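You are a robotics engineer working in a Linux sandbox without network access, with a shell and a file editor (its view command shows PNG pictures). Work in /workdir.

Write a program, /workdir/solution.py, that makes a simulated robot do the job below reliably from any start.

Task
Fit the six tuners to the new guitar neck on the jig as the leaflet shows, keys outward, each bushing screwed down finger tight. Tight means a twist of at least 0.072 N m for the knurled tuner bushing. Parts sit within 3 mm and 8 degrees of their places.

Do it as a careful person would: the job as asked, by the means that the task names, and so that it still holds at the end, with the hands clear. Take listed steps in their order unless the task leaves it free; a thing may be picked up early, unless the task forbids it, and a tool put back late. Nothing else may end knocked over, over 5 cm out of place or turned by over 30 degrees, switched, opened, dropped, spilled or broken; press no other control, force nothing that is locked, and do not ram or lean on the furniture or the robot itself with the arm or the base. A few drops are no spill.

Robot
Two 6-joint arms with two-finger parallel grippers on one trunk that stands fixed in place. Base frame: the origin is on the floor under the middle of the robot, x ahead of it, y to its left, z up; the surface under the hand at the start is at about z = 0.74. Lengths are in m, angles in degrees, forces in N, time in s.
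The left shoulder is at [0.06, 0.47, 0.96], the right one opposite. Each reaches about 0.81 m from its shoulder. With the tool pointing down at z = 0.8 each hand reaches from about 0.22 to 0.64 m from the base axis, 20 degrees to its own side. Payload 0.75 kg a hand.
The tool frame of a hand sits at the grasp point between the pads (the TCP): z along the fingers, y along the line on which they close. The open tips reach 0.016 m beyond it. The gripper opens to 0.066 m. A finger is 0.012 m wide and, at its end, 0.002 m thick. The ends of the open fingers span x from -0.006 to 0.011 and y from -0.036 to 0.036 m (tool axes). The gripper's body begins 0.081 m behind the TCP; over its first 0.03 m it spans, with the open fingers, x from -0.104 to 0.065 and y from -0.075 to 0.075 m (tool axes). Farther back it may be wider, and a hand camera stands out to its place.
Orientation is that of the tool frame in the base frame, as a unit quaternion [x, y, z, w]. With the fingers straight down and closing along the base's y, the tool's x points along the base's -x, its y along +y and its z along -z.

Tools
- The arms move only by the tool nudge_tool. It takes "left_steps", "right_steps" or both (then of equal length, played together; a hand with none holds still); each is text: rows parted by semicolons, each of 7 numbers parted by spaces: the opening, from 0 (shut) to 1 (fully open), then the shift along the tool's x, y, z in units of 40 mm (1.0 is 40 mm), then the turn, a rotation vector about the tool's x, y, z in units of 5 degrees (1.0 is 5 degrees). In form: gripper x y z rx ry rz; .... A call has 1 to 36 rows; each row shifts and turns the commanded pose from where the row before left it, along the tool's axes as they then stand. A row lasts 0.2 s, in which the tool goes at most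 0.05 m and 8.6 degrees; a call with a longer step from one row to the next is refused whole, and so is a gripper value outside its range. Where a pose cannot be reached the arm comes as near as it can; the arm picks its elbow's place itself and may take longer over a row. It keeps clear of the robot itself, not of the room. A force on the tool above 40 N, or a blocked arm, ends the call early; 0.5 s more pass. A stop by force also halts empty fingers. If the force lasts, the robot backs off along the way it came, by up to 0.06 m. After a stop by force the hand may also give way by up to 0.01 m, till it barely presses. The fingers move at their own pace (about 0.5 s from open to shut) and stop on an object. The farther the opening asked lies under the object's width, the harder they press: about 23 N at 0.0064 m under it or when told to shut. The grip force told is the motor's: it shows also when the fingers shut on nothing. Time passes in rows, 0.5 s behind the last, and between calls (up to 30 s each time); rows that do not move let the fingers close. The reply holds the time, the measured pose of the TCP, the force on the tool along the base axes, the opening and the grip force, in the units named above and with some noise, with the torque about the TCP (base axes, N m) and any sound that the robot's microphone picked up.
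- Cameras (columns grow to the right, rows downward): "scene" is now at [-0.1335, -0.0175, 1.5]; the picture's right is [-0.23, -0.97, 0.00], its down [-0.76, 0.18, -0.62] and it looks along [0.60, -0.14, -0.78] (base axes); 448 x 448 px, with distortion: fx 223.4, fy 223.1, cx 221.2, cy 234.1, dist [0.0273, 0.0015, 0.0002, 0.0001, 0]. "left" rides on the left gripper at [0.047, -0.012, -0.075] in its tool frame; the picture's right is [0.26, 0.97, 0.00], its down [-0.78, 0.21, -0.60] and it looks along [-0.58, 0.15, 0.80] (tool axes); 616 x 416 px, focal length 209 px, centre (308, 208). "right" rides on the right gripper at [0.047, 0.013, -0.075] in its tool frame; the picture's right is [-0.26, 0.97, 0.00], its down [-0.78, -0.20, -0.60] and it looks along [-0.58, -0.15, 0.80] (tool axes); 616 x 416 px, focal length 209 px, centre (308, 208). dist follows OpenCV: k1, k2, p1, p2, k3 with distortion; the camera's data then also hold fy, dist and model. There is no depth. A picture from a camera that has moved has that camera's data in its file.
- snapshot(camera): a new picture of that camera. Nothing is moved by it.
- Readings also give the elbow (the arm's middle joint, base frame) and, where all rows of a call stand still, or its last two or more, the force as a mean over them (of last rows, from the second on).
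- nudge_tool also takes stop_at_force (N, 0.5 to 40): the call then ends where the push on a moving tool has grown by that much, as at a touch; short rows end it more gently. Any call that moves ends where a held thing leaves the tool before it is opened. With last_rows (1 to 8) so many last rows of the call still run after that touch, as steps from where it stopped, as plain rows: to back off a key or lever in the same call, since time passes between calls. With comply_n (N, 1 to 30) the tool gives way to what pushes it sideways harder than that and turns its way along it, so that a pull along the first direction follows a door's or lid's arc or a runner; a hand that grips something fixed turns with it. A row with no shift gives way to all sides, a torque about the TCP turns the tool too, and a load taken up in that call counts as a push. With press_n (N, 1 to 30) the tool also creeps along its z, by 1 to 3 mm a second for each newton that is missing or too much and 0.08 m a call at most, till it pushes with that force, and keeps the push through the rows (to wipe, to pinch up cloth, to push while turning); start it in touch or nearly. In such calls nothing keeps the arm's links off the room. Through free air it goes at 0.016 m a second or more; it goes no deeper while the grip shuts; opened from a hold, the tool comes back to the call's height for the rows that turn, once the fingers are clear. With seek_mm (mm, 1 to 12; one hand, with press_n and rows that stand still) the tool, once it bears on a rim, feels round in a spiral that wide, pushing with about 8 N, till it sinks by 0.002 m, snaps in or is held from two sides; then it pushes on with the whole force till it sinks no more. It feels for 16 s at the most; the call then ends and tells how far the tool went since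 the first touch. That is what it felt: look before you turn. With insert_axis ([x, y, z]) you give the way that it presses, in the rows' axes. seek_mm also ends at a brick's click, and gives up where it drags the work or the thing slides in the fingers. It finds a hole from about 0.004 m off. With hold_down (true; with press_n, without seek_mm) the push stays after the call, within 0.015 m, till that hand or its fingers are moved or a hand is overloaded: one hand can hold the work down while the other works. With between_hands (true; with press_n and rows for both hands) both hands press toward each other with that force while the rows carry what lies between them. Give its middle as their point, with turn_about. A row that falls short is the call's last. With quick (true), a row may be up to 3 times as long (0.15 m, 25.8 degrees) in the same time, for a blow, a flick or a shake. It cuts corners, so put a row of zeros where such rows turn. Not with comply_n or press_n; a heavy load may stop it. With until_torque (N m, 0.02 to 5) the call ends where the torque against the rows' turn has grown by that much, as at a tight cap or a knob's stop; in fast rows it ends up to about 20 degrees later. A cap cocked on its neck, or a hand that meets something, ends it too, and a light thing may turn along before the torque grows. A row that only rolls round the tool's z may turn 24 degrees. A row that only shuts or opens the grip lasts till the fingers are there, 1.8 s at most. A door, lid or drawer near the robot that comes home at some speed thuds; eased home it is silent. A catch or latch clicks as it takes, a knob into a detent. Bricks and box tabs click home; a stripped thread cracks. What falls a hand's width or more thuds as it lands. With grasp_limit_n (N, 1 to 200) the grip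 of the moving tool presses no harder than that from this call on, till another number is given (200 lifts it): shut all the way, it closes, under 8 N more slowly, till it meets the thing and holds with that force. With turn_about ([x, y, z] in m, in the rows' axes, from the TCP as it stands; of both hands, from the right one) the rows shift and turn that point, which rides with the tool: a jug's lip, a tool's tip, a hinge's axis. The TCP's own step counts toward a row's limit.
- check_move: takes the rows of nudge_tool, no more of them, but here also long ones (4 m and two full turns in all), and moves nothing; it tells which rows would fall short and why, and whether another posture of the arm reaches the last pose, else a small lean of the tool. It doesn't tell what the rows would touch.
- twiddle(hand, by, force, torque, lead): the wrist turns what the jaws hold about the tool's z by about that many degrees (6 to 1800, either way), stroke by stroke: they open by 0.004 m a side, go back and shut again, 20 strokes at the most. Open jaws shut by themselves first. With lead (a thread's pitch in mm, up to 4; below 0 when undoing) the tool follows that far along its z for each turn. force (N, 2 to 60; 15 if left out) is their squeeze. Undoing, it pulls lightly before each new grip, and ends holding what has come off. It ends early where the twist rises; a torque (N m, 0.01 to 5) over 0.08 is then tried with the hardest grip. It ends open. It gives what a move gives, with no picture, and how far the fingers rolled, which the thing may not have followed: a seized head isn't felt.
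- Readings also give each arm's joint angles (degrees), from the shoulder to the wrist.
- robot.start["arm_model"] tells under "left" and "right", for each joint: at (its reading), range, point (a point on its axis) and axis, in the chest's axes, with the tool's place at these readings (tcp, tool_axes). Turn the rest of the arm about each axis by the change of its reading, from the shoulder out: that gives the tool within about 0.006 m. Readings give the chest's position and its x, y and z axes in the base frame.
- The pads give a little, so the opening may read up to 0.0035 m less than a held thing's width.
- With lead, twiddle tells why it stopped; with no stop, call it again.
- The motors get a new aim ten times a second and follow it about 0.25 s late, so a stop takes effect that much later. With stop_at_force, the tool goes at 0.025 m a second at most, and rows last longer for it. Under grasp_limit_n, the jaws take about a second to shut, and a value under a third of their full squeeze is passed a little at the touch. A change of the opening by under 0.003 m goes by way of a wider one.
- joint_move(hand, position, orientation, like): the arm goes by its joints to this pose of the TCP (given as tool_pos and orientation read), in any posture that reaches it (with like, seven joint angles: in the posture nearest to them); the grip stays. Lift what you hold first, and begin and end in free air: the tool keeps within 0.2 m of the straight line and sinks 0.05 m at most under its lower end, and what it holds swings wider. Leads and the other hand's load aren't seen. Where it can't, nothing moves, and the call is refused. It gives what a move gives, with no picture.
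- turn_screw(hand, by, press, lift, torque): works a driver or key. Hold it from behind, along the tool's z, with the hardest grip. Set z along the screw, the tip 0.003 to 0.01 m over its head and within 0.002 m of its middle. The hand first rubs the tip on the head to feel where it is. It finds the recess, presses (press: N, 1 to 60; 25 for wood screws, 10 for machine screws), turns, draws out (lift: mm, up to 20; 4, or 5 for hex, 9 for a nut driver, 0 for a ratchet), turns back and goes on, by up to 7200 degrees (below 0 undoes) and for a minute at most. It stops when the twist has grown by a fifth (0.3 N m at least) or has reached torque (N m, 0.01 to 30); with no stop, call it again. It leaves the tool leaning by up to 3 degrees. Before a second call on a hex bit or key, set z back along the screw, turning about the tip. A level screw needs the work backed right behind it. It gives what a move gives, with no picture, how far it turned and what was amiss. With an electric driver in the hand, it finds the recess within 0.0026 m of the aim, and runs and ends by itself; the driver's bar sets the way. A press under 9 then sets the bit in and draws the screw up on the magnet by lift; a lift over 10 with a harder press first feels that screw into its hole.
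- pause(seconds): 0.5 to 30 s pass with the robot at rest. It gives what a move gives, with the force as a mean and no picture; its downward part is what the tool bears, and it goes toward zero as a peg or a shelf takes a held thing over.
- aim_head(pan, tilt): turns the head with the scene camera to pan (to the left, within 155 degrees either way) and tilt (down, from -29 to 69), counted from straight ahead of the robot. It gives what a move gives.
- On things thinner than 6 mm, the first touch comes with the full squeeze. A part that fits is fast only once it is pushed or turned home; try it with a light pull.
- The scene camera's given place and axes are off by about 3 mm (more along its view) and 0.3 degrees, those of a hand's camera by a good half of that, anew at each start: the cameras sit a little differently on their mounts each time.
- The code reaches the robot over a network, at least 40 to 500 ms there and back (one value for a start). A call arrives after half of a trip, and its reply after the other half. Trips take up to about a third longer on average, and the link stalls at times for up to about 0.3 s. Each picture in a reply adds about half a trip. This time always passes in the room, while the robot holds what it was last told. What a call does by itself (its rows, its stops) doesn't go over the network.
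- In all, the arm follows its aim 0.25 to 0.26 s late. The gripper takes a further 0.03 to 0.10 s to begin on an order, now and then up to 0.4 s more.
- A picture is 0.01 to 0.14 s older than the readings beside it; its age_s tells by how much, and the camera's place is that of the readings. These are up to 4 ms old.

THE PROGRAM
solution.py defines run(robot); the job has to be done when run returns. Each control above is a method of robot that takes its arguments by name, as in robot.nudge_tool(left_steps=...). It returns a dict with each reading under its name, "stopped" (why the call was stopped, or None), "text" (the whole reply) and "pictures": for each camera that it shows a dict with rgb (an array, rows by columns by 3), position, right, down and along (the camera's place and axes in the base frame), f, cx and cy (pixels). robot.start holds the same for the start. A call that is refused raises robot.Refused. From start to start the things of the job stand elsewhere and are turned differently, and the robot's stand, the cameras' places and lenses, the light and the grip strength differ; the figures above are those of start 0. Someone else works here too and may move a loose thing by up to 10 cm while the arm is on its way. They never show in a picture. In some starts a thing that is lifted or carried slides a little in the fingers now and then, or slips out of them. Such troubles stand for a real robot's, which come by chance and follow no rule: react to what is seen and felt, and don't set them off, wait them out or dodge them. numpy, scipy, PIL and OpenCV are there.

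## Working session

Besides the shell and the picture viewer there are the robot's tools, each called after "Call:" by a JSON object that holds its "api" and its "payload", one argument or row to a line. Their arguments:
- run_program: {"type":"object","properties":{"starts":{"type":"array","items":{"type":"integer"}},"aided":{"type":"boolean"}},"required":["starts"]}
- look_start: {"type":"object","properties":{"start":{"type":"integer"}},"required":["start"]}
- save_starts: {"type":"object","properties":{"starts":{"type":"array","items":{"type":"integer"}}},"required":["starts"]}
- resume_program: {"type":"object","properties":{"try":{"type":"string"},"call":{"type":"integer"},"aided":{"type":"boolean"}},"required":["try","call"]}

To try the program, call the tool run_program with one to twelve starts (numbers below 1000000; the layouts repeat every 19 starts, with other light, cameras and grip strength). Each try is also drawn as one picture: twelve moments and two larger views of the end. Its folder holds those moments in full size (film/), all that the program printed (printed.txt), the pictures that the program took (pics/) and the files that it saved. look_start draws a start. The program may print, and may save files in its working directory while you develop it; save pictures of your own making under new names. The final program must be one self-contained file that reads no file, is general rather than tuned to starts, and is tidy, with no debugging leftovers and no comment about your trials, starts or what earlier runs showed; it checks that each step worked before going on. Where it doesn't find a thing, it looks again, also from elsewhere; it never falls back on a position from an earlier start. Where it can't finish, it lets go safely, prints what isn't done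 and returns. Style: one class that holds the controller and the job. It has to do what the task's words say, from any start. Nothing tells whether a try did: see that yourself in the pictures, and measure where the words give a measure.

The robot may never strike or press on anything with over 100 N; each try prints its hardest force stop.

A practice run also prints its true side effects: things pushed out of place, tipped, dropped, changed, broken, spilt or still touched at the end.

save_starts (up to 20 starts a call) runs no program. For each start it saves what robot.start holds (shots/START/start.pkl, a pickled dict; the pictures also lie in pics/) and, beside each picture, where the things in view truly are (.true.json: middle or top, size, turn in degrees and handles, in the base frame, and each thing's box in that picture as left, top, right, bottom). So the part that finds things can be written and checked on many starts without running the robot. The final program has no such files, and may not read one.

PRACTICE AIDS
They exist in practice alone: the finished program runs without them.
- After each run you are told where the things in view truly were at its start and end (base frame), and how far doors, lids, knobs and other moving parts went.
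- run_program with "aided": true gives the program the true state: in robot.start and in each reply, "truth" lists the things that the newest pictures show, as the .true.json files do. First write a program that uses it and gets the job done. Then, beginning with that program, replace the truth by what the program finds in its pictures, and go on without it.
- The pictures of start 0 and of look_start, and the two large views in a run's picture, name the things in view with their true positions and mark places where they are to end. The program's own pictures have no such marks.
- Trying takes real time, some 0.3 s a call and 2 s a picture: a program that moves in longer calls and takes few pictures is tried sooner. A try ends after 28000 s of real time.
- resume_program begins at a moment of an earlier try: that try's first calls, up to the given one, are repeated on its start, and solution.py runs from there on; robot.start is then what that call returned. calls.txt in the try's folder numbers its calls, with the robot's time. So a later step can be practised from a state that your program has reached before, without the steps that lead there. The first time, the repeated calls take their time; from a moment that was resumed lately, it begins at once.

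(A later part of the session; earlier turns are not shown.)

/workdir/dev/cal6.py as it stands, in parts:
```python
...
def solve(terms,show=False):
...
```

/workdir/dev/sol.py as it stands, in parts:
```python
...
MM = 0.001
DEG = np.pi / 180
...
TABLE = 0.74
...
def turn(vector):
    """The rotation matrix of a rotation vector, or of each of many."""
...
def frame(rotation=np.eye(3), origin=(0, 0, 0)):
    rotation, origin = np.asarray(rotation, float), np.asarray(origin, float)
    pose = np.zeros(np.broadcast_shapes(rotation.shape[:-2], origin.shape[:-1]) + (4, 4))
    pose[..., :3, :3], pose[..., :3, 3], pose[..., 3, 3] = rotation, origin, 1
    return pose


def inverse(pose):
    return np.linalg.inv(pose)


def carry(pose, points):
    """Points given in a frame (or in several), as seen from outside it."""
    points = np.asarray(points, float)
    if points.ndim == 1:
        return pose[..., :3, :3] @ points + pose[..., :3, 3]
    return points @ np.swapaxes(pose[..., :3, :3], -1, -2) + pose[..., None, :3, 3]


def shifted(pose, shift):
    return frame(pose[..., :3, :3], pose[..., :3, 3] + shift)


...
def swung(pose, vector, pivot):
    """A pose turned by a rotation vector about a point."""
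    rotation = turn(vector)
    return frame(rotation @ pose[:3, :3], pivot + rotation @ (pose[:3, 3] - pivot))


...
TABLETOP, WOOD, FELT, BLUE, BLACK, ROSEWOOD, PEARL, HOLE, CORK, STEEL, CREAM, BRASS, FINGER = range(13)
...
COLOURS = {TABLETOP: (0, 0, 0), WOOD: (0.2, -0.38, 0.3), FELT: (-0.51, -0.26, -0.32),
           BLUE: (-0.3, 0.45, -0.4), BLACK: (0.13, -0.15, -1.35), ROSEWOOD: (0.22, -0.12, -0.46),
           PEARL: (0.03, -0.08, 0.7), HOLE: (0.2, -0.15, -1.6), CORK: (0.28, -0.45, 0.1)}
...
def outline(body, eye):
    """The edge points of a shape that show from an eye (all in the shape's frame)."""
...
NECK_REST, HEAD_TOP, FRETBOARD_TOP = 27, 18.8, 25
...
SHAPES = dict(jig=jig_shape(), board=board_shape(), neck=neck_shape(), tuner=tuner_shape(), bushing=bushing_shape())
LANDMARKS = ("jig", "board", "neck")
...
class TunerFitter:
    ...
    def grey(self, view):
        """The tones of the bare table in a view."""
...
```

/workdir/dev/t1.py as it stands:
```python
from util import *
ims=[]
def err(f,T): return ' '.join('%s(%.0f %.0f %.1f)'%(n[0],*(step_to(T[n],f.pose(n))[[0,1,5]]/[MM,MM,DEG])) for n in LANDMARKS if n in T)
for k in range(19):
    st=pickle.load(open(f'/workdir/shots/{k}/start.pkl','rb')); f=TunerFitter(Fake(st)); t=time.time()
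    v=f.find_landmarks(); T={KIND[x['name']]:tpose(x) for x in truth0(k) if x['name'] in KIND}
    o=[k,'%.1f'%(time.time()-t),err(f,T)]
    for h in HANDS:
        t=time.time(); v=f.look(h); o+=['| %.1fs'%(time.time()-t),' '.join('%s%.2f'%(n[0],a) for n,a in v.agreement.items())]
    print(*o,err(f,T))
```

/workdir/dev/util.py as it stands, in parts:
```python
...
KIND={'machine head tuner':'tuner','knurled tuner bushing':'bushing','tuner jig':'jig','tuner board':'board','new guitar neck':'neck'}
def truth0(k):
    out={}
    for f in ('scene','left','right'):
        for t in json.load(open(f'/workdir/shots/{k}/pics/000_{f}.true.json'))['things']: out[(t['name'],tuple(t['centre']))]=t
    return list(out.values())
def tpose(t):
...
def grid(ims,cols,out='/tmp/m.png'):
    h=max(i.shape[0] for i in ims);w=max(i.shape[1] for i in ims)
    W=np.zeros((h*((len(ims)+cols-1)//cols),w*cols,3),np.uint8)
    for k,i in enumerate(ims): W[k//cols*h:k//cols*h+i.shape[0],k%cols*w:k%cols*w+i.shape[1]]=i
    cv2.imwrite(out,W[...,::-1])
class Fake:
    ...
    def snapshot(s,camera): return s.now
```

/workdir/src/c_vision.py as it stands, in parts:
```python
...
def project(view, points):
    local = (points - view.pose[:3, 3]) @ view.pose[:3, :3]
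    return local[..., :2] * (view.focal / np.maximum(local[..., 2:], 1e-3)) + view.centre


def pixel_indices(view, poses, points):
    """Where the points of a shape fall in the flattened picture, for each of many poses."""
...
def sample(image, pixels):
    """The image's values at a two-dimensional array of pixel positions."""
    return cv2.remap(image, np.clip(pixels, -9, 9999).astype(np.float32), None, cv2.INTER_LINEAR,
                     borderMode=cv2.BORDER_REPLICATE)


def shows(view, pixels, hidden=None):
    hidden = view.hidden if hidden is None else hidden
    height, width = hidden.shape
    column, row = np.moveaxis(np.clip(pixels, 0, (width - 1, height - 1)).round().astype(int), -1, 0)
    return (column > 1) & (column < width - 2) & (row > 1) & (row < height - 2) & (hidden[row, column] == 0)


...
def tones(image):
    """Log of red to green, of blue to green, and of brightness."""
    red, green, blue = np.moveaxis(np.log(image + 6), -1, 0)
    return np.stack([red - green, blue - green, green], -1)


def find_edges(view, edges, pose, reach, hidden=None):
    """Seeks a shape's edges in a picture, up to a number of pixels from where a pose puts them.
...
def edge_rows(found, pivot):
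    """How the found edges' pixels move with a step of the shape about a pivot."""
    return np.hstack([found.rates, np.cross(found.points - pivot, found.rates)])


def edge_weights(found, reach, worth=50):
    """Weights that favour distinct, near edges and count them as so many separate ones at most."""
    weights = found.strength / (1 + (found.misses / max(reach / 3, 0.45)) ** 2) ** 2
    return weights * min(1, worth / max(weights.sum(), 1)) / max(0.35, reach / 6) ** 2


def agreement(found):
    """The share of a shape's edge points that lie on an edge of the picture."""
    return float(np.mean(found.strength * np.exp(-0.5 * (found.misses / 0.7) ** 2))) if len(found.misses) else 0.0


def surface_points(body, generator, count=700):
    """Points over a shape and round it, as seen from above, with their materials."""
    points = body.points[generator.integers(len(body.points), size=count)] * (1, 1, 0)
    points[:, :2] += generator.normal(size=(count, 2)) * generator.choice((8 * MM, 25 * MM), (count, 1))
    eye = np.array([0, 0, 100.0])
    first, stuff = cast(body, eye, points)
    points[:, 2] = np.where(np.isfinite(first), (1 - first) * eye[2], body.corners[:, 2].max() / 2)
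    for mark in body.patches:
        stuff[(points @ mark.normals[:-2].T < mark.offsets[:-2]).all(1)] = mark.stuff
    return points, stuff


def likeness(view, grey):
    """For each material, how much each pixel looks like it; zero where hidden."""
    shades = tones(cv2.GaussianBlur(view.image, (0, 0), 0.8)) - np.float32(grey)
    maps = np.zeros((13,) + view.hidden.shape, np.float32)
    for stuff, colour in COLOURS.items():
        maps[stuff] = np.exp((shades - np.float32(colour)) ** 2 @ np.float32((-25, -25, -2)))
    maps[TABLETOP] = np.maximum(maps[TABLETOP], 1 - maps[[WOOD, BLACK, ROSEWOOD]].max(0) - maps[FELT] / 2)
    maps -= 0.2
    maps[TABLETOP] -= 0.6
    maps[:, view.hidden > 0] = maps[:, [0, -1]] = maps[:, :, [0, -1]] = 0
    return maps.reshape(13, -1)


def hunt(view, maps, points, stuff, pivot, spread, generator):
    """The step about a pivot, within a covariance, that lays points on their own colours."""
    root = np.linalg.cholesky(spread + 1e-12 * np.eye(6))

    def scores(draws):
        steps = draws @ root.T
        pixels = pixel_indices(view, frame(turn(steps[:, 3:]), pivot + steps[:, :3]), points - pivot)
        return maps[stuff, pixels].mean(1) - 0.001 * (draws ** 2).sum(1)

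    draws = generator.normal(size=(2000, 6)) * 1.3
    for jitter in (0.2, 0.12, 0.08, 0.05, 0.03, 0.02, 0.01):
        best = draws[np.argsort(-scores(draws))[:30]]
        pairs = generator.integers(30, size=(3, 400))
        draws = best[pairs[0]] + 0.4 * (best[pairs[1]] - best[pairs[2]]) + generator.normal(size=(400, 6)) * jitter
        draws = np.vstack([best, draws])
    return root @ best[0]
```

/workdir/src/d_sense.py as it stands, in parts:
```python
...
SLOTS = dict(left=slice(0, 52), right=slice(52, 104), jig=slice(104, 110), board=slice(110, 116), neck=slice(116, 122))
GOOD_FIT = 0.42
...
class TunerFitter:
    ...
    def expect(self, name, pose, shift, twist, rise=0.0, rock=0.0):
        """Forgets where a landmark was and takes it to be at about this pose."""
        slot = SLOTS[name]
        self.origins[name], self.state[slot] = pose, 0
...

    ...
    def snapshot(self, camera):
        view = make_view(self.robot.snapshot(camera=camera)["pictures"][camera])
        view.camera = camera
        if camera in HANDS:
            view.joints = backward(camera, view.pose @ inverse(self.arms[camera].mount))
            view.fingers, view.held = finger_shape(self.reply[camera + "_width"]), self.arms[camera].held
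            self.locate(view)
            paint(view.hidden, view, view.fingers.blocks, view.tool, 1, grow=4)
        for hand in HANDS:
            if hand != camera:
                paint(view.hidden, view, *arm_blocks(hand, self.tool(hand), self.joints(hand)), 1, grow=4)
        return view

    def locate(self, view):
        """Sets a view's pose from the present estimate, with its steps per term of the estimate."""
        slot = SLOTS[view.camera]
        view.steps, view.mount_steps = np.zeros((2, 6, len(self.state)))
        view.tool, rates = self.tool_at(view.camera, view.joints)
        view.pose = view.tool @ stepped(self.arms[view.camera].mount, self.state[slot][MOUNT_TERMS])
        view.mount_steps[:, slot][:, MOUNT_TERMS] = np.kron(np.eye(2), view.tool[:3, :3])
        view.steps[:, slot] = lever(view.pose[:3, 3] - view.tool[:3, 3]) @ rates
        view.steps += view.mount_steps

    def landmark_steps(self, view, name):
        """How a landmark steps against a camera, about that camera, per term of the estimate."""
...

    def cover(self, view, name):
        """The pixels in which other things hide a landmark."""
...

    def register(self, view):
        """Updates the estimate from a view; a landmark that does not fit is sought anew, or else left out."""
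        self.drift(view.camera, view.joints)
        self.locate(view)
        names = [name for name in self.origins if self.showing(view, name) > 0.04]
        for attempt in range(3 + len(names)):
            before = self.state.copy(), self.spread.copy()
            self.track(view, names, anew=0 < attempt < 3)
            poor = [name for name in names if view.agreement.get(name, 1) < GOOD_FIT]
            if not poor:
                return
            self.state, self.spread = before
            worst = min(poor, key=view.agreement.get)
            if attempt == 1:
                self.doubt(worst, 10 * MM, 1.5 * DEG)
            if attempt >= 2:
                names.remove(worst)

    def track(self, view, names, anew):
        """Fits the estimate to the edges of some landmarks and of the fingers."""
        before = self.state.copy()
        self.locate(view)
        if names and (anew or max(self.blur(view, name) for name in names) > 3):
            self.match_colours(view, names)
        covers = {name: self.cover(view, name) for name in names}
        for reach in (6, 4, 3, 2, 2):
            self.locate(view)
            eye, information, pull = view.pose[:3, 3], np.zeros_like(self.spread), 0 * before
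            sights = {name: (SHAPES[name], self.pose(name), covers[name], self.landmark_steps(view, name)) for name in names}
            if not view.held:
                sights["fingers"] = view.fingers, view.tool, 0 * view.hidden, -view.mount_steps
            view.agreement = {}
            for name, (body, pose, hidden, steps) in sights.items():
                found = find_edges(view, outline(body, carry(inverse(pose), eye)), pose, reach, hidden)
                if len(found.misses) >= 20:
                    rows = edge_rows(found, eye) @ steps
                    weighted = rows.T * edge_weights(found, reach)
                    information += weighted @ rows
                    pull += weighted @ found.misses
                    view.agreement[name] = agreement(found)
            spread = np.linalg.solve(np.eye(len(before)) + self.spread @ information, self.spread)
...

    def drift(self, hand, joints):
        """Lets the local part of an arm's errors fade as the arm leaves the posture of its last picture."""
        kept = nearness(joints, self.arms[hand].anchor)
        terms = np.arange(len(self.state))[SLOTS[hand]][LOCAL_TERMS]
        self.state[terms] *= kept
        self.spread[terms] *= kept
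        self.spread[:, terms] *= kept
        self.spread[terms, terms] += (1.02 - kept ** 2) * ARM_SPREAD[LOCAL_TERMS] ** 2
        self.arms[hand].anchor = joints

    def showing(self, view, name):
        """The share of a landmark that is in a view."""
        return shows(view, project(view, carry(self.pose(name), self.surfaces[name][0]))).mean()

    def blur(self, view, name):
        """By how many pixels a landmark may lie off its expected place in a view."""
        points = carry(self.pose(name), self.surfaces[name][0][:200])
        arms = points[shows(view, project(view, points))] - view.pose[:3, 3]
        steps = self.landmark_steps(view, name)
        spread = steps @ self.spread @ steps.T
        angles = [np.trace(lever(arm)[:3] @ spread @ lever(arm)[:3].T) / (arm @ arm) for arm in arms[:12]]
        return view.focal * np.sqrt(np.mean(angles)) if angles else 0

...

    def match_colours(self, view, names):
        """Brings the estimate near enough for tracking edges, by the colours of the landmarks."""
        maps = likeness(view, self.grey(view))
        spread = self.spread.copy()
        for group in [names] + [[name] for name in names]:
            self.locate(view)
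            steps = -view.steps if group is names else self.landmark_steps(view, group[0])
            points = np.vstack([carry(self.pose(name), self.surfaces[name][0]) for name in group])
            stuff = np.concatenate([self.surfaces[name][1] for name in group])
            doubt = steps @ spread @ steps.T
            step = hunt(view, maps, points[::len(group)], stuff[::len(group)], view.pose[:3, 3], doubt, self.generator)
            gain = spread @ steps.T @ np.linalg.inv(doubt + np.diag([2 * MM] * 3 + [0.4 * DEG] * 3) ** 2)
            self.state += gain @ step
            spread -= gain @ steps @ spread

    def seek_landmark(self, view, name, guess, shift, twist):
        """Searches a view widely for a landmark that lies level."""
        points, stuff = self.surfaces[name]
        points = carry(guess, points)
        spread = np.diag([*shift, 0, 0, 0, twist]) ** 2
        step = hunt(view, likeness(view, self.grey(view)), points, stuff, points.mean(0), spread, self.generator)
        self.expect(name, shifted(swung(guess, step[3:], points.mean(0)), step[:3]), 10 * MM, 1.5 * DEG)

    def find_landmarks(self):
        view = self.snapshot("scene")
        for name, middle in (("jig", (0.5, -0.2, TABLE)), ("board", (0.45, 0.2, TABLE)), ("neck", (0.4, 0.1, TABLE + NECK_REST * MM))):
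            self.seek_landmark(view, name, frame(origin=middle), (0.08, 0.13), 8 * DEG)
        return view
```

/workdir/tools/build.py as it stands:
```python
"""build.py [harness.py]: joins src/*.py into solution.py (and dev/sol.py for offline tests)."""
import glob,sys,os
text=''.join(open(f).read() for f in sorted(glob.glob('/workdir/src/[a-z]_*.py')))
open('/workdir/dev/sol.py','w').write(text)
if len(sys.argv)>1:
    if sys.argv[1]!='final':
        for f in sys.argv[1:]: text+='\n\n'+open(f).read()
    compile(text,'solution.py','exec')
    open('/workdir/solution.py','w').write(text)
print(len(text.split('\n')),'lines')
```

```bash
cd /workdir/dev && cat > t2.py <<'EOF'
from util import *
ims=[]
for k in (0,1,14):
    st=pickle.load(open(f'/workdir/shots/{k}/start.pkl','rb')); f=TunerFitter(Fake(st))
    v=f.snapshot('scene'); g=f.grey(v); m=likeness(v,g).reshape(13,448,448); print(g)
    T={KIND[x['name']]:tpose(x) for x in truth0(k) if x['name'] in KIND}
    sh=tones(cv2.GaussianBlur(v.image,(0,0),.8))-g
    for n in LANDMARKS:
        p,s=f.surfaces[n]; px=project(v,carry(T[n],p)); ok=shows(v,px); val=sample(sh.astype(np.float32),px[None])[0]
        print(n,{int(u):(int((ok&(s==u)).sum()),np.median(val[ok&(s==u)],0).round(2).tolist()) for u in np.unique(s[ok])})
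    c=lambda a:cv2.resize(np.ascontiguousarray(a[150:330,70:370]),None,fx=2,fy=2)
    ims+=[c(v.image.astype(np.uint8)),c(((np.stack([m[WOOD],m[FELT],m[ROSEWOOD]],-1)+.2)*255).clip(0,255).astype(np.uint8)),c(((np.stack([m[TABLETOP]]*3,-1)+.8)*255).clip(0,255).astype(np.uint8))]
grid(ims,3)
EOF
python t2.py
```

```text
[ 0.014 -0.038  4.578]
jig {0: (40, [0.05999999865889549, -0.12999999523162842, -0.009999999776482582]), 1: (63, [0.17000000178813934, -0.3199999928474426, 0.3199999928474426]), 3: (8, [0.18000000715255737, -0.25999999046325684, 0.2199999988079071])}
board {0: (199, [0.019999999552965164, -0.05000000074505806, 0.019999999552965164]), 1: (94, [-0.019999999552965164, -0.2199999988079071, -0.019999999552965164]), 2: (280, [-0.3499999940395355, -0.23000000417232513, -0.23000000417232513])}
neck {0: (201, [0.019999999552965164, -0.05000000074505806, -0.20999999344348907]), 4: (139, [0.07999999821186066, -0.09000000357627869, -0.8500000238418579]), 5: (248, [0.18000000715255737, -0.10000000149011612, -0.3199999928474426]), 6: (42, [0.1599999964237213, -0.10000000149011612, -0.3400000035762787]), 7: (3, [0.11999999731779099, -0.07999999821186066, -1.100000023841858])}
[ 0.091 -0.114  4.501]
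jig {0: (106, [0.029999999329447746, -0.03999999910593033, 0.07999999821186066]), 1: (498, [0.18000000715255737, -0.23999999463558197, 0.17000000178813934]), 3: (76, [0.18000000715255737, -0.23000000417232513, 0.12999999523162842]), 8: (6, [0.2199999988079071, -0.27000001072883606, 0.05000000074505806])}
board {0: (200, [0.029999999329447746, -0.05999999865889549, -0.05000000074505806]), 1: (95, [0.019999999552965164, -0.17000000178813934, 0.019999999552965164]), 2: (281, [-0.23999999463558197, -0.23999999463558197, -0.2800000011920929])}
neck {0: (210, [0.05999999865889549, -0.18000000715255737, -0.28999999165534973]), 4: (139, [0.11999999731779099, -0.15000000596046448, -1.0199999809265137]), 5: (257, [0.1599999964237213, -0.10999999940395355, -0.38999998569488525]), 6: (43, [0.14000000059604645, -0.09000000357627869, -0.30000001192092896]), 7: (3, [0.17000000178813934, -0.25, -1.0700000524520874])}
[ 0.074 -0.099  4.641]
jig {0: (67, [0.09000000357627869, -0.1599999964237213, -0.07999999821186066]), 1: (387, [0.17000000178813934, -0.25, 0.12999999523162842]), 3: (63, [0.18000000715255737, -0.23999999463558197, 0.07000000029802322])}
board {0: (249, [0.009999999776482582, -0.03999999910593033, 0.03999999910593033]), 1: (117, [0.009999999776482582, -0.17000000178813934, 0.029999999329447746]), 2: (329, [-0.23999999463558197, -0.23999999463558197, -0.25])}
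neck {0: (142, [0.07000000029802322, -0.2199999988079071, -0.46000000834465027]), 4: (113, [0.11999999731779099, -0.11999999731779099, -1.2100000381469727]), 5: (176, [0.20000000298023224, -0.10999999940395355, -0.3799999952316284]), 6: (26, [0.15000000596046448, -0.09000000357627869, -0.3100000023841858]), 7: (2, [0.14000000059604645, -0.14000000059604645, -1.2100000381469727])}
```

```bash
cd /workdir && python - <<'EOF'
p='/workdir/src/c_vision.py'; s=open(p).read()
s=s.replace('''    points = body.points[generator.integers(len(body.points), size=count)] * (1, 1, 0)
    points[:, :2] += generator.normal(size=(count, 2)) * generator.choice((8 * MM, 25 * MM), (count, 1))
''','''    points = generator.uniform(body.corners.min(0) - 0.02, body.corners.max(0) + 0.02, (count, 3)) * (1, 1, 0)
''')
a=s.index('def likeness'); b=s.index('def hunt')
s=s[:a]+'''def resemblance(shades, stuff):
    """How much tones look like a material, be the picture dull or vivid."""
    scale = np.float32((8, 8, 1.8))
    colour, shades = scale * np.float32(COLOURS[stuff]), scale * shades
    vividness = np.clip(shades @ colour / (colour @ colour + 1e-6), 0.6, 1.3)
    return np.exp(-((shades - vividness[..., None] * colour) ** 2 @ np.ones(3, np.float32)))


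def likeness(view, grey):
    """For each material, how well each pixel speaks for it; zero where hidden."""
    shades = tones(cv2.GaussianBlur(view.image, (0, 0), 0.8)) - np.float32(grey)
    maps = np.zeros((13,) + view.hidden.shape, np.float32)
    for stuff in (WOOD, FELT, BLACK, ROSEWOOD):
        maps[stuff] = resemblance(shades, stuff) - 0.2
    maps[TABLETOP] = -maps.max(0) / 2
    maps[:, view.hidden > 0] = maps[:, [0, -1]] = maps[:, :, [0, -1]] = 0
    return maps.reshape(13, -1)


'''+s[b:]
open(p,'w').write(s)
EOF
python tools/build.py; cd dev && python t1.py; python t2.py >/dev/null
```

```text
840 lines
0 0.8 j(-18 -3 -1.3) b(-4 -5 -2.4) n(-5 -5 0.9) | 0.8s j0.84 b0.95 n0.49 f0.81 | 2.8s j0.82 b0.98 f0.86 j(-9 -6 -0.9) b(-3 -5 -0.7) n(-8 -7 -0.5)
1 0.5 j(-9 7 0.0) b(-7 -3 -7.0) n(-16 4 1.9) | 2.7s b0.90 f0.58 | 1.3s j0.80 b0.99 n0.64 f0.81 j(-12 -1 -1.4) b(-7 -5 -2.3) n(-7 -1 -1.6)
2 0.4 j(-14 24 -3.2) b(-4 6 -0.5) n(3 12 -0.8) | 2.3s b0.95 n0.92 f0.25 | 0.5s j0.75 b0.70 n0.57 f0.90 j(-8 45 -1.8) b(1 5 -1.1) n(-3 4 -1.3)
3 0.3 j(-1 9 -0.2) b(9 3 0.6) n(-0 -0 0.1) | 1.8s j0.92 b0.99 n0.80 f0.77 | 0.6s j0.48 b0.80 n0.68 f0.81 j(-11 -0 -1.4) b(4 -2 -1.0) n(0 -1 -1.0)
4 0.5 b(-6 -7 -7.7) n(-7 -3 -0.3) | 1.0s b0.46 n0.93 f0.74 | 0.7s j0.78 b0.49 n0.54 f0.53 b(1 -4 -3.7) n(-8 1 -3.0)
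5 0.4 b(0 1 -7.4) n(-2 -2 -0.5) | 1.7s b0.95 f0.31 | 0.5s j0.86 b0.97 n0.88 f0.85 b(6 -2 -2.3) n(2 1 -2.7)
6 0.3 j(-227 -782 0.2) b(-6 1 -6.2) n(-1 2 -0.4) | 1.1s b0.96 f0.62 | 0.4s b0.92 n0.62 f0.90 j(-227 -782 0.2) b(-1 -8 -2.9) n(-11 -2 -2.8)
7 0.3 j(-5 8 0.4) b(-8 3 -4.6) n(-7 6 1.0) | 1.9s j0.62 b0.97 n0.56 f0.78 | 1.7s j0.58 b0.69 n0.67 f0.91 j(-5 3 -0.6) b(0 -9 -1.0) n(-6 3 -0.5)
8 0.3 b(7 3 4.6) n(-8 -2 0.4) | 0.8s j0.76 b0.93 n0.59 f0.44 | 0.7s j0.59 b0.90 n0.54 f0.39 b(-0 8 0.5) n(-5 4 2.5)
9 0.5 j(-12 5 -2.6) b(2 -1 3.5) n(-4 2 0.9) | 2.9s b0.98 f0.72 | 1.5s j0.79 b0.54 n0.51 f0.82 j(-4 19 -1.6) b(-5 6 -0.1) n(-2 -21 -0.3)
10 0.5 j(0 -2 -0.3) b(11 0 5.9) n(-5 -3 0.9) | 1.6s j0.55 b0.98 n0.71 f0.28 | 2.7s j0.80 b0.99 f0.77 j(8 3 1.2) b(-3 -0 1.3) n(-0 -5 1.3)
11 0.4 j(432 -838 17.5) b(5 -3 1.0) n(0 1 -0.4) | 1.6s b0.98 f0.70 | 1.5s b0.54 f0.87 j(432 -838 17.5) b(6 12 0.2) n(0 1 -0.4)
12 0.4 j(7 -10 0.2) b(16 -15 2.5) n(1 -10 0.8) | 2.9s b0.75 f0.75 | 1.4s j0.98 b0.72 n0.58 f0.82 j(4 -10 1.0) b(12 -9 -0.4) n(-1 -7 1.1)
13 0.5 b(-3 -2 -6.3) n(-6 -1 0.7) | 3.2s b0.98 f0.43 | 0.8s j0.79 b0.97 n0.53 f0.76 b(2 1 -2.3) n(-5 4 -3.1)
14 0.5 j(-7 -0 -0.6) b(-9 -5 -0.8) n(-10 0 0.9) | 0.5s b0.86 n0.95 f0.40 | 1.4s j0.47 b0.86 n0.44 f0.77 j(-1 -18 0.2) b(-4 4 -0.3) n(-7 3 -0.7)
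15 0.5 b(5 2 5.2) n(-4 -0 -0.4) | 0.7s j0.81 b0.95 n0.64 f0.58 | 2.3s j0.76 b0.78 n0.59 f0.77 b(-4 2 0.4) n(0 -1 0.9)
16 0.5 b(6 0 1.6) n(-13 0 1.0) | 2.6s b0.97 n0.57 f0.33 | 1.4s j0.87 b0.70 n0.42 f0.51 b(-2 -3 -0.8) n(-7 -4 1.4)
17 0.5 j(0 8 0.1) b(1 8 -5.6) n(-1 6 0.4) | 0.6s j0.83 b0.94 n0.59 f0.79 | 2.5s j0.66 f0.78 j(-2 2 -1.2) b(7 5 -1.7) n(-5 3 -0.3)
18 0.4 j(185 -822 9.2) b(-4 -1 -3.3) n(-8 -0 0.3) | 0.8s b0.92 n0.42 f0.44 | 1.3s b0.60 n0.46 f0.39 j(185 -822 9.2) b(-7 -12 -3.5) n(-9 -17 -3.8)
```

```bash
cd /workdir && python - <<'EOF'
p='/workdir/src/c_vision.py'; s=open(p).read()
a=s.index('def hunt')
s=s[:a]+'''def edge_maps(view):
    """For eight directions, how much an edge that runs that way stands out at each pixel."""
    shades = tones(cv2.GaussianBlur(view.image, (0, 0), 0.7) + 14) * np.float32((1.5, 1.5, 1))
    across, down = (cv2.Sobel(shades, -1, *order, scale=1 / 8) for order in ((1, 0), (0, 1)))
    wide, high, mixed = (product @ np.ones(3, np.float32) for product in (across ** 2, down ** 2, across * down))
    strength = np.clip(np.sqrt(wide + high) / 0.04 - 0.3, 0, 1) * (view.hidden == 0)
    doubled = np.arctan2(-2 * mixed, high - wide)
    maps = [strength * np.maximum(np.cos(doubled - np.float32(k * np.pi / 4)), 0) ** 2 for k in range(8)]
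    maps = np.array([cv2.GaussianBlur(m, (0, 0), 1) - cv2.blur(m, (15, 15)) for m in maps])
    maps[:, [0, -1]] = maps[:, :, [0, -1]] = 0
    return maps.reshape(8, -1)


def edge_directions(view, edges, pose):
    """Which of eight ways a shape's edges run in a picture."""
    run = project(view, carry(pose, edges.points + 1e-5 * edges.tangents)) - project(view, carry(pose, edges.points))
    return (np.arctan2(run[:, 1], run[:, 0]) * 8 / np.pi).round().astype(int) % 8


def hunt(view, maps, kinds, points, pivot, spread, generator):
    """The step about a pivot, within a covariance, that lays points where the maps of their kinds are highest."""
    root = np.linalg.cholesky(spread + 1e-12 * np.eye(6))

    def scores(draws):
        steps = draws @ root.T
        pixels = pixel_indices(view, frame(turn(steps[:, 3:]), pivot + steps[:, :3]), points - pivot)
        return maps[kinds, pixels].mean(1) - 0.001 * (draws ** 2).sum(1)

    draws = generator.normal(size=(2500, 6)) * 1.2
    for jitter in (0.3, 0.2, 0.12, 0.08, 0.05, 0.03, 0.02, 0.01):
        best = draws[np.argsort(-scores(draws))[:30]]
        pairs = generator.integers(30, size=(3, 500))
        draws = best[pairs[0]] + 0.4 * (best[pairs[1]] - best[pairs[2]]) + generator.normal(size=(500, 6)) * jitter
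        draws = np.vstack([best, draws])
    return root @ best[0]
'''
open(p,'w').write(s)
p='/workdir/src/d_sense.py'; s=open(p).read()
a=s.index('    def register('); b=s.index('    def drift(')
s=s[:a]+'''    def register(self, view):
        """Updates the estimate from the fingers and the landmarks in a view."""
        self.drift(view.camera, view.joints)
        view.agreement = {}
        if not view.held:
            self.state, self.spread = self.track(view, "fingers", self.state)[1:]
        for name in self.origins:
            if self.showing(view, name) > 0.04:
                self.register_landmark(view, name)
        self.locate(view)

    def register_landmark(self, view, name):
        """Fits the estimate to a landmark; if it is not where expected, allows for its having moved."""
        state, spread = self.state, self.spread.copy()
        view.cover = self.cover(view, name)
        best = self.track(view, name, self.match(view, name) if self.blur(view, name) > 2.5 else state)
        if best[0] is not None and best[0] < 0.65:
            self.doubt(name, 8 * MM, 1.5 * DEG)
            again = self.track(view, name, self.match(view, name))
            if again[0] is not None and again[0] > best[0] + 0.1:
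                best = again
        if best[0] is not None:
            view.agreement[name] = best[0]
        self.state, self.spread = best[1:] if view.agreement.get(name, 0) > GOOD_FIT else (state, spread)

    def track(self, view, name, guess):
        """How well the edges of a landmark or the fingers can be fitted, and the estimate that follows."""
        before, self.state = self.state, guess
        for reach in (5, 3, 2, 2):
            self.locate(view)
            if name == "fingers":
                body, pose, hidden, steps = view.fingers, view.tool, 0 * view.hidden, -view.mount_steps
            else:
                body, pose, hidden, steps = SHAPES[name], self.pose(name), view.cover, self.landmark_steps(view, name)
            eye = view.pose[:3, 3]
            found = find_edges(view, outline(body, carry(inverse(pose), eye)), pose, reach, hidden)
            rows = edge_rows(found, eye)
            weighted = rows.T * edge_weights(found, reach)
            information = weighted @ rows
            gain = self.spread @ steps.T @ inverse(np.eye(6) + information @ steps @ self.spread @ steps.T)
            self.state = before + gain @ (weighted @ found.misses + information @ steps @ (self.state - before))
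        after, self.state = self.state, before
        spread = self.spread - gain @ information @ steps @ self.spread
        return agreement(found) if len(found.misses) >= 20 else None, after, (spread + spread.T) / 2

    def match(self, view, name):
        """An estimate, within its doubt, that lays a landmark on its colours and its edges."""
        self.locate(view)
        if not hasattr(view, "maps"):
            view.maps = np.vstack([2 * edge_maps(view), likeness(view, self.grey(view))])
        pose, eye, steps = self.pose(name), view.pose[:3, 3], self.landmark_steps(view, name)
        edges = outline(SHAPES[name], carry(inverse(pose), eye))
        surface, stuff = self.surfaces[name]
        points = carry(pose, np.vstack([edges.points, surface]))
        kinds = np.r_[edge_directions(view, edges, pose), 8 + stuff]
        pixels = project(view, points)
        chosen = np.flatnonzero((abs(pixels - view.centre) < view.centre + 20).all(1))
        chosen = self.generator.permutation(chosen)[:600]
        doubt = steps @ self.spread @ steps.T + 1e-12 * np.eye(6)
        step = hunt(view, view.maps, kinds[chosen], points[chosen], eye, doubt, self.generator)
        return self.state + self.spread @ steps.T @ np.linalg.solve(doubt, step)

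'''+s[b:]
a=s.index('    def match_colours(')
s=s[:a]+'''    def seek_landmark(self, view, name, guess, shift, twist):
        """Searches a scene view widely for a landmark that lies level."""
        view.maps = np.vstack([2 * edge_maps(view), likeness(view, self.grey(view))])
        surface, stuff = self.surfaces[name]
        points = carry(guess, surface)
        pivot, spread = points.mean(0), np.diag([*shift, 0, 0, 0, twist]) ** 2
        step = hunt(view, view.maps, 8 + stuff, points, pivot, spread, self.generator)
        self.expect(name, shifted(swung(guess, step[3:], pivot), step[:3]), 12 * MM, 3 * DEG)
        view.cover = view.hidden
        fit, self.state, _ = self.track(view, name, self.match(view, name))
        self.expect(name, self.pose(name), 8 * MM, 0.8 * DEG)
        return fit or 0

    def find_landmarks(self):
        view = self.snapshot("scene")
        view.agreement = {}
        for name, middle in (("board", (0.45, 0.2, TABLE)), ("jig", (0.55, -0.2, TABLE)), ("neck", (0.4, 0.1, TABLE + NECK_REST * MM))):
            view.agreement[name] = self.seek_landmark(view, name, frame(origin=middle), (0.07, 0.11), 7 * DEG)
        return view
'''
s=s.replace('''        view.tool, rates = self.tool_at''','''        if view.camera == "scene":
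            return
        view.tool, rates = self.tool_at''').replace('''        slot = SLOTS[view.camera]
        view.steps, view.mount_steps''','''        view.steps, view.mount_steps''').replace('''        view.tool, rates = self.tool_at''','''        slot = SLOTS[view.camera]
        view.tool, rates = self.tool_at''')
s=s.replace('''        """The share of a landmark that is in a view."""
''','''        """The share of a landmark that is in a view."""
        self.locate(view)
''').replace('''        points = carry(self.pose(name), self.surfaces[name][0][:200])
''','''        self.locate(view)
        points = carry(self.pose(name), self.surfaces[name][0][:200])
''')
open(p,'w').write(s)
EOF
python tools/build.py; cd dev; sed -i "s/o=\[k,'%.1f'%(time.time()-t),err(f,T)\]/o=[k,'%.1f'%(time.time()-t),err(f,T),*['%.2f'%a for a in v.agreement.values()]]/" t1.py; python t1.py
```

```text
871 lines
0 1.5 j(-4 39 0.1) b(-3 -3 0.1) n(-4 -6 0.1) 0.95 0.46 0.82 | 0.9s b0.96 j0.31 n0.80 | 0.9s b0.98 j0.83 n0.78 j(-2 2 0.1) b(-4 2 0.4) n(-3 -1 0.4)
1 1.2 j(-9 3 0.2) b(-6 0 -0.9) n(-9 2 0.4) 0.65 0.74 0.67 | 0.5s b0.90 n0.96 | 0.7s b0.99 j0.95 n0.82 j(-8 4 -0.3) b(-6 4 -0.2) n(-7 2 -0.2)
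2 1.1 j(-14 8 -0.2) b(0 9 -0.5) n(1 5 -0.7) 0.95 0.51 0.73 | 0.6s b0.95 n0.92 | 0.5s b0.97 j0.83 n0.79 j(-7 4 -0.7) b(-3 5 -0.5) n(-5 4 -0.6)
3 1.0 j(-0 2 -0.3) b(2 3 -0.1) n(0 -0 -0.3) 0.98 0.76 0.77 | 0.6s b0.99 j0.96 n0.80 | 0.6s b0.99 j0.81 n0.79 j(-2 3 -0.5) b(1 2 -0.4) n(-0 3 -0.3)
4 1.0 b(-9 -5 -0.1) n(-7 -5 -0.5) 0.79 0.45 0.76 | 0.4s b0.95 n0.95 | 0.8s b0.91 j0.56 n0.77 b(-5 -2 -0.8) n(-7 -3 -1.1)
5 0.7 b(-2 1 0.5) n(-1 -1 -0.7) 0.86 0.72 0.77 | 0.4s b0.95 j0.72 n0.84 | 0.5s b0.97 j0.86 n0.86 b(1 1 0.2) n(3 -2 -0.5)
6 0.7 j(-58 -692 13.7) b(-2 3 0.4) n(-3 1 0.0) 0.91 0.11 0.84 | 0.2s b0.96 n0.91 | 0.5s b0.97 j0.21 n0.54 j(-58 -692 13.7) b(-2 -0 -0.0) n(-1 -0 -0.1)
7 0.7 j(-5 3 -0.0) b(-4 3 0.0) n(-5 1 0.2) 0.91 0.82 0.83 | 0.4s b0.98 j0.78 n0.84 | 0.4s b0.96 j0.85 n0.79 j(-3 1 -0.1) b(-2 1 -0.1) n(-4 -0 0.2)
8 0.9 b(-4 -1 0.3) n(-6 -2 0.2) 0.93 0.79 0.78 | 0.6s b0.93 j0.85 n0.91 | 0.5s b0.96 j0.82 n0.86 b(-4 3 -0.0) n(-5 1 0.2)
9 1.0 j(-6 45 -1.7) b(1 4 0.3) n(1 3 0.0) 0.89 0.55 0.76 | 0.8s b0.98 j0.32 n0.90 | 0.5s b0.98 j0.88 n0.92 j(-3 13 -0.5) b(-0 14 -0.3) n(-3 13 -0.0)
10 0.9 j(-3 -1 -0.3) b(1 -0 0.2) n(-2 -2 -0.2) 0.95 0.76 0.78 | 0.5s b0.98 j0.80 n0.70 | 0.5s b0.99 j0.78 n0.78 j(1 0 -0.0) b(1 1 -0.2) n(-1 -2 0.4)
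11 0.8 j(76 -696 5.4) b(-2 1 0.0) n(-1 -0 0.1) 0.91 0.18 0.88 | 0.5s b0.99 n0.74 | 0.4s b0.99 n0.73 j(76 -696 5.4) b(0 4 -0.1) n(-0 1 -0.2)
12 1.0 j(5 -10 0.3) b(5 -10 0.9) n(1 -10 0.6) 0.81 0.74 0.78 | 0.6s b0.94 j0.84 n0.90 | 0.9s b0.55 j0.18 n0.21 j(6 -3 0.2) b(3 -4 0.4) n(2 -5 0.7)
13 0.9 b(-2 0 -0.1) n(-3 -2 -0.3) 0.87 0.56 0.75 | 0.5s b0.98 j0.89 n0.91 | 0.7s b0.98 j0.53 n0.51 b(-2 3 -0.3) n(-3 2 -0.4)
14 0.9 j(-12 -1 -1.4) b(-8 -1 0.2) n(-4 -2 -0.1) 0.88 0.72 0.78 | 0.5s b0.86 j1.00 n0.95 | 0.6s b0.87 j0.77 n0.60 j(-6 -2 -1.1) b(-2 5 -0.4) n(-1 -4 -1.8)
15 1.0 b(-2 1 -0.2) n(-4 -1 -0.5) 0.94 0.79 0.80 | 0.6s b0.95 j0.81 n0.91 | 0.5s b0.84 j0.75 n0.64 b(-2 2 -0.3) n(-3 0 -0.3)
16 0.7 b(-6 1 -0.0) n(-9 1 0.3) 0.93 0.57 0.82 | 0.5s b0.98 j0.19 n0.79 | 0.4s b0.99 j0.85 n0.79 b(-6 11 -0.4) n(-9 9 0.2)
17 0.6 j(-1 6 0.1) b(-1 8 0.0) n(1 5 -0.2) 0.94 0.76 0.78 | 0.7s b0.94 j0.50 n0.87 | 0.7s b0.92 j0.85 n0.81 j(-2 -3 -0.3) b(0 -5 -0.3) n(-0 -3 -0.5)
18 0.8 j(190 -802 -0.3) b(-7 1 0.1) n(-3 -1 -0.7) 0.88 0.17 0.89 | 0.4s b0.92 n0.86 | 0.4s b0.99 n0.91 j(190 -802 -0.3) b(-4 2 -0.3) n(-3 0 -0.8)
```

```bash
cd /workdir && python - <<'EOF'
p='/workdir/src/c_vision.py'; s=open(p).read()
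s=s.replace("body.corners.min(0) - 0.02, body.corners.max(0) + 0.02","body.corners.min(0) - 0.03, body.corners.max(0) + 0.03")
s=s.replace("maps[TABLETOP] = -maps.max(0) / 2","maps[TABLETOP] = 0.1 - maps.max(0)")
open(p,'w').write(s)
p='/workdir/src/d_sense.py'; s=open(p).read()
s=s.replace('''        for name in self.origins:
            if self.showing(view, name) > 0.04:''','''        for name in sorted(self.origins, key=lambda name: -self.showing(view, name)):
            if self.showing(view, name) > 0.03:''')
s=s.replace('''        """The share of a landmark that is in a view."""
        self.locate(view)
        return shows(view, project(view, carry(self.pose(name), self.surfaces[name][0]))).mean()''','''        """The share of a landmark's edges that lie in a view."""
        self.locate(view)
        return shows(view, project(view, carry(self.pose(name), SHAPES[name].points))).mean()''')
s=s.replace("points = carry(self.pose(name), self.surfaces[name][0][:200])","points = carry(self.pose(name), self.generator.permutation(SHAPES[name].points))")
open(p,'w').write(s)
EOF
python tools/build.py; cd dev;  python t1.py
```

```text
871 lines
0 1.4 j(-4 39 0.1) b(-3 -3 0.2) n(-4 -6 0.1) 0.95 0.42 0.81 | 0.8s b0.96 n0.80 j0.20 | 0.7s j0.82 n0.77 b0.96 j(-1 5 0.2) b(-4 6 0.5) n(-3 2 0.5)
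1 1.0 j(-9 4 0.2) b(-15 1 1.1) n(-9 3 0.4) 0.56 0.74 0.67 | 0.4s b0.90 n0.96 | 0.5s n0.85 b0.98 j0.94 j(-7 5 0.4) b(-10 5 0.5) n(-8 3 0.5)
2 1.0 j(-7 47 -2.1) b(0 9 -0.5) n(1 5 -0.7) 0.95 0.48 0.73 | 0.8s b0.95 n0.92 j0.37 | 0.5s n0.82 j0.78 b0.95 j(-6 45 -1.1) b(1 4 -0.9) n(-3 4 -1.0)
3 1.1 j(0 1 -0.3) b(2 3 -0.1) n(0 -0 -0.3) 0.98 0.76 0.77 | 0.4s b0.99 n0.80 | 0.6s n0.68 b0.97 j0.84 j(-1 2 -0.4) b(1 2 -0.1) n(0 1 -0.3)
4 1.1 b(-12 -5 0.2) n(-7 -5 -0.5) 0.76 0.83 0.76 | 0.4s b0.95 n0.95 | 0.6s j0.78 n0.77 b0.91 b(-6 -3 -0.8) n(-8 -3 -1.1)
5 1.1 b(-2 0 0.6) n(-1 -1 -0.7) 0.86 0.70 0.77 | 0.4s b0.95 n0.84 | 0.5s j0.86 n0.89 b0.95 b(-1 3 0.2) n(1 0 -0.5)
6 0.8 j(-16 2 0.2) b(-2 3 0.5) n(-3 1 0.0) 0.91 0.96 0.84 | 0.5s b0.96 j0.76 n0.91 | 0.4s j0.82 n0.80 b0.98 j(-4 -0 -0.1) b(-4 -0 -0.0) n(-4 -1 0.1)
7 0.9 j(-5 3 -0.0) b(-4 3 0.1) n(-5 1 0.2) 0.91 0.82 0.83 | 0.5s b0.98 n0.85 j0.78 | 0.4s n0.82 j0.84 b0.95 j(-4 1 -0.3) b(-2 2 -0.2) n(-4 1 0.1)
8 1.0 b(-4 -1 0.2) n(-6 -2 0.2) 0.93 0.79 0.78 | 0.6s b0.93 n0.91 j0.81 | 0.4s j0.81 n0.85 b0.96 b(-4 3 -0.0) n(-5 1 0.2)
9 0.9 j(-7 3 -1.7) b(1 4 0.3) n(0 3 0.1) 0.89 0.72 0.76 | 0.7s b0.98 n0.90 j0.99 | 0.5s j0.88 n0.93 b0.97 j(-1 4 -0.3) b(0 5 -0.1) n(-2 3 0.1)
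10 1.0 j(-3 -1 -0.2) b(1 -0 0.2) n(-2 -2 -0.2) 0.95 0.76 0.78 | 0.5s b0.98 n0.71 j0.80 | 0.5s j0.81 n0.80 b0.97 j(1 -1 0.1) b(0 -1 -0.0) n(-2 -3 0.5)
11 1.0 j(-10 42 -2.0) b(-2 1 -0.0) n(-1 -0 0.1) 0.91 0.47 0.88 | 0.9s b0.99 n0.74 j0.23 | 0.7s n0.82 j0.82 b0.99 j(-6 41 -0.9) b(1 -1 -0.8) n(-2 1 -0.9)
12 1.0 j(5 -10 0.3) b(5 -10 0.9) n(1 -10 0.6) 0.79 0.74 0.78 | 0.6s b0.94 n0.90 j0.86 | 0.4s n0.89 b0.83 j0.98 j(4 -4 0.1) b(3 -5 0.3) n(1 -5 0.5)
13 0.9 b(-2 -0 -0.0) n(-3 -2 -0.3) 0.88 0.77 0.75 | 0.6s b0.98 n0.91 j0.82 | 0.4s j0.80 n0.77 b0.98 b(-3 2 -0.2) n(-3 0 -0.2)
14 1.0 j(-6 -2 0.3) b(-8 -1 0.2) n(-4 -2 -0.1) 0.88 0.74 0.77 | 0.5s b0.66 n0.88 | 0.5s n0.68 j0.86 b0.74 j(-3 2 0.8) b(-10 -1 -0.2) n(-3 -2 -0.3)
15 1.0 b(-2 1 -0.1) n(-4 -2 -0.5) 0.94 0.62 0.79 | 0.8s b0.95 j0.48 n0.91 | 0.8s n0.60 j0.62 b0.81 b(-4 2 -0.1) n(-3 -0 -0.5)
16 1.1 b(-6 1 -0.0) n(-9 1 0.3) 0.94 0.56 0.82 | 0.7s b0.98 n0.78 j0.19 | 0.5s j0.83 n0.66 b0.97 b(-10 12 0.0) n(-8 9 -0.1)
17 1.0 j(-1 6 0.1) b(-1 8 0.1) n(1 5 -0.2) 0.95 0.76 0.78 | 0.6s b0.94 j0.83 n0.87 | 0.4s n0.78 j0.82 b0.93 j(1 4 -0.1) b(0 4 0.2) n(1 3 -0.2)
18 1.0 j(-4 -0 0.4) b(-7 1 0.1) n(-3 -1 -0.7) 0.88 0.99 0.89 | 0.6s b0.92 n0.86 j0.68 | 0.4s j0.81 n0.92 b0.99 j(-5 1 -0.3) b(-4 2 0.0) n(-2 -0 -0.4)
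```

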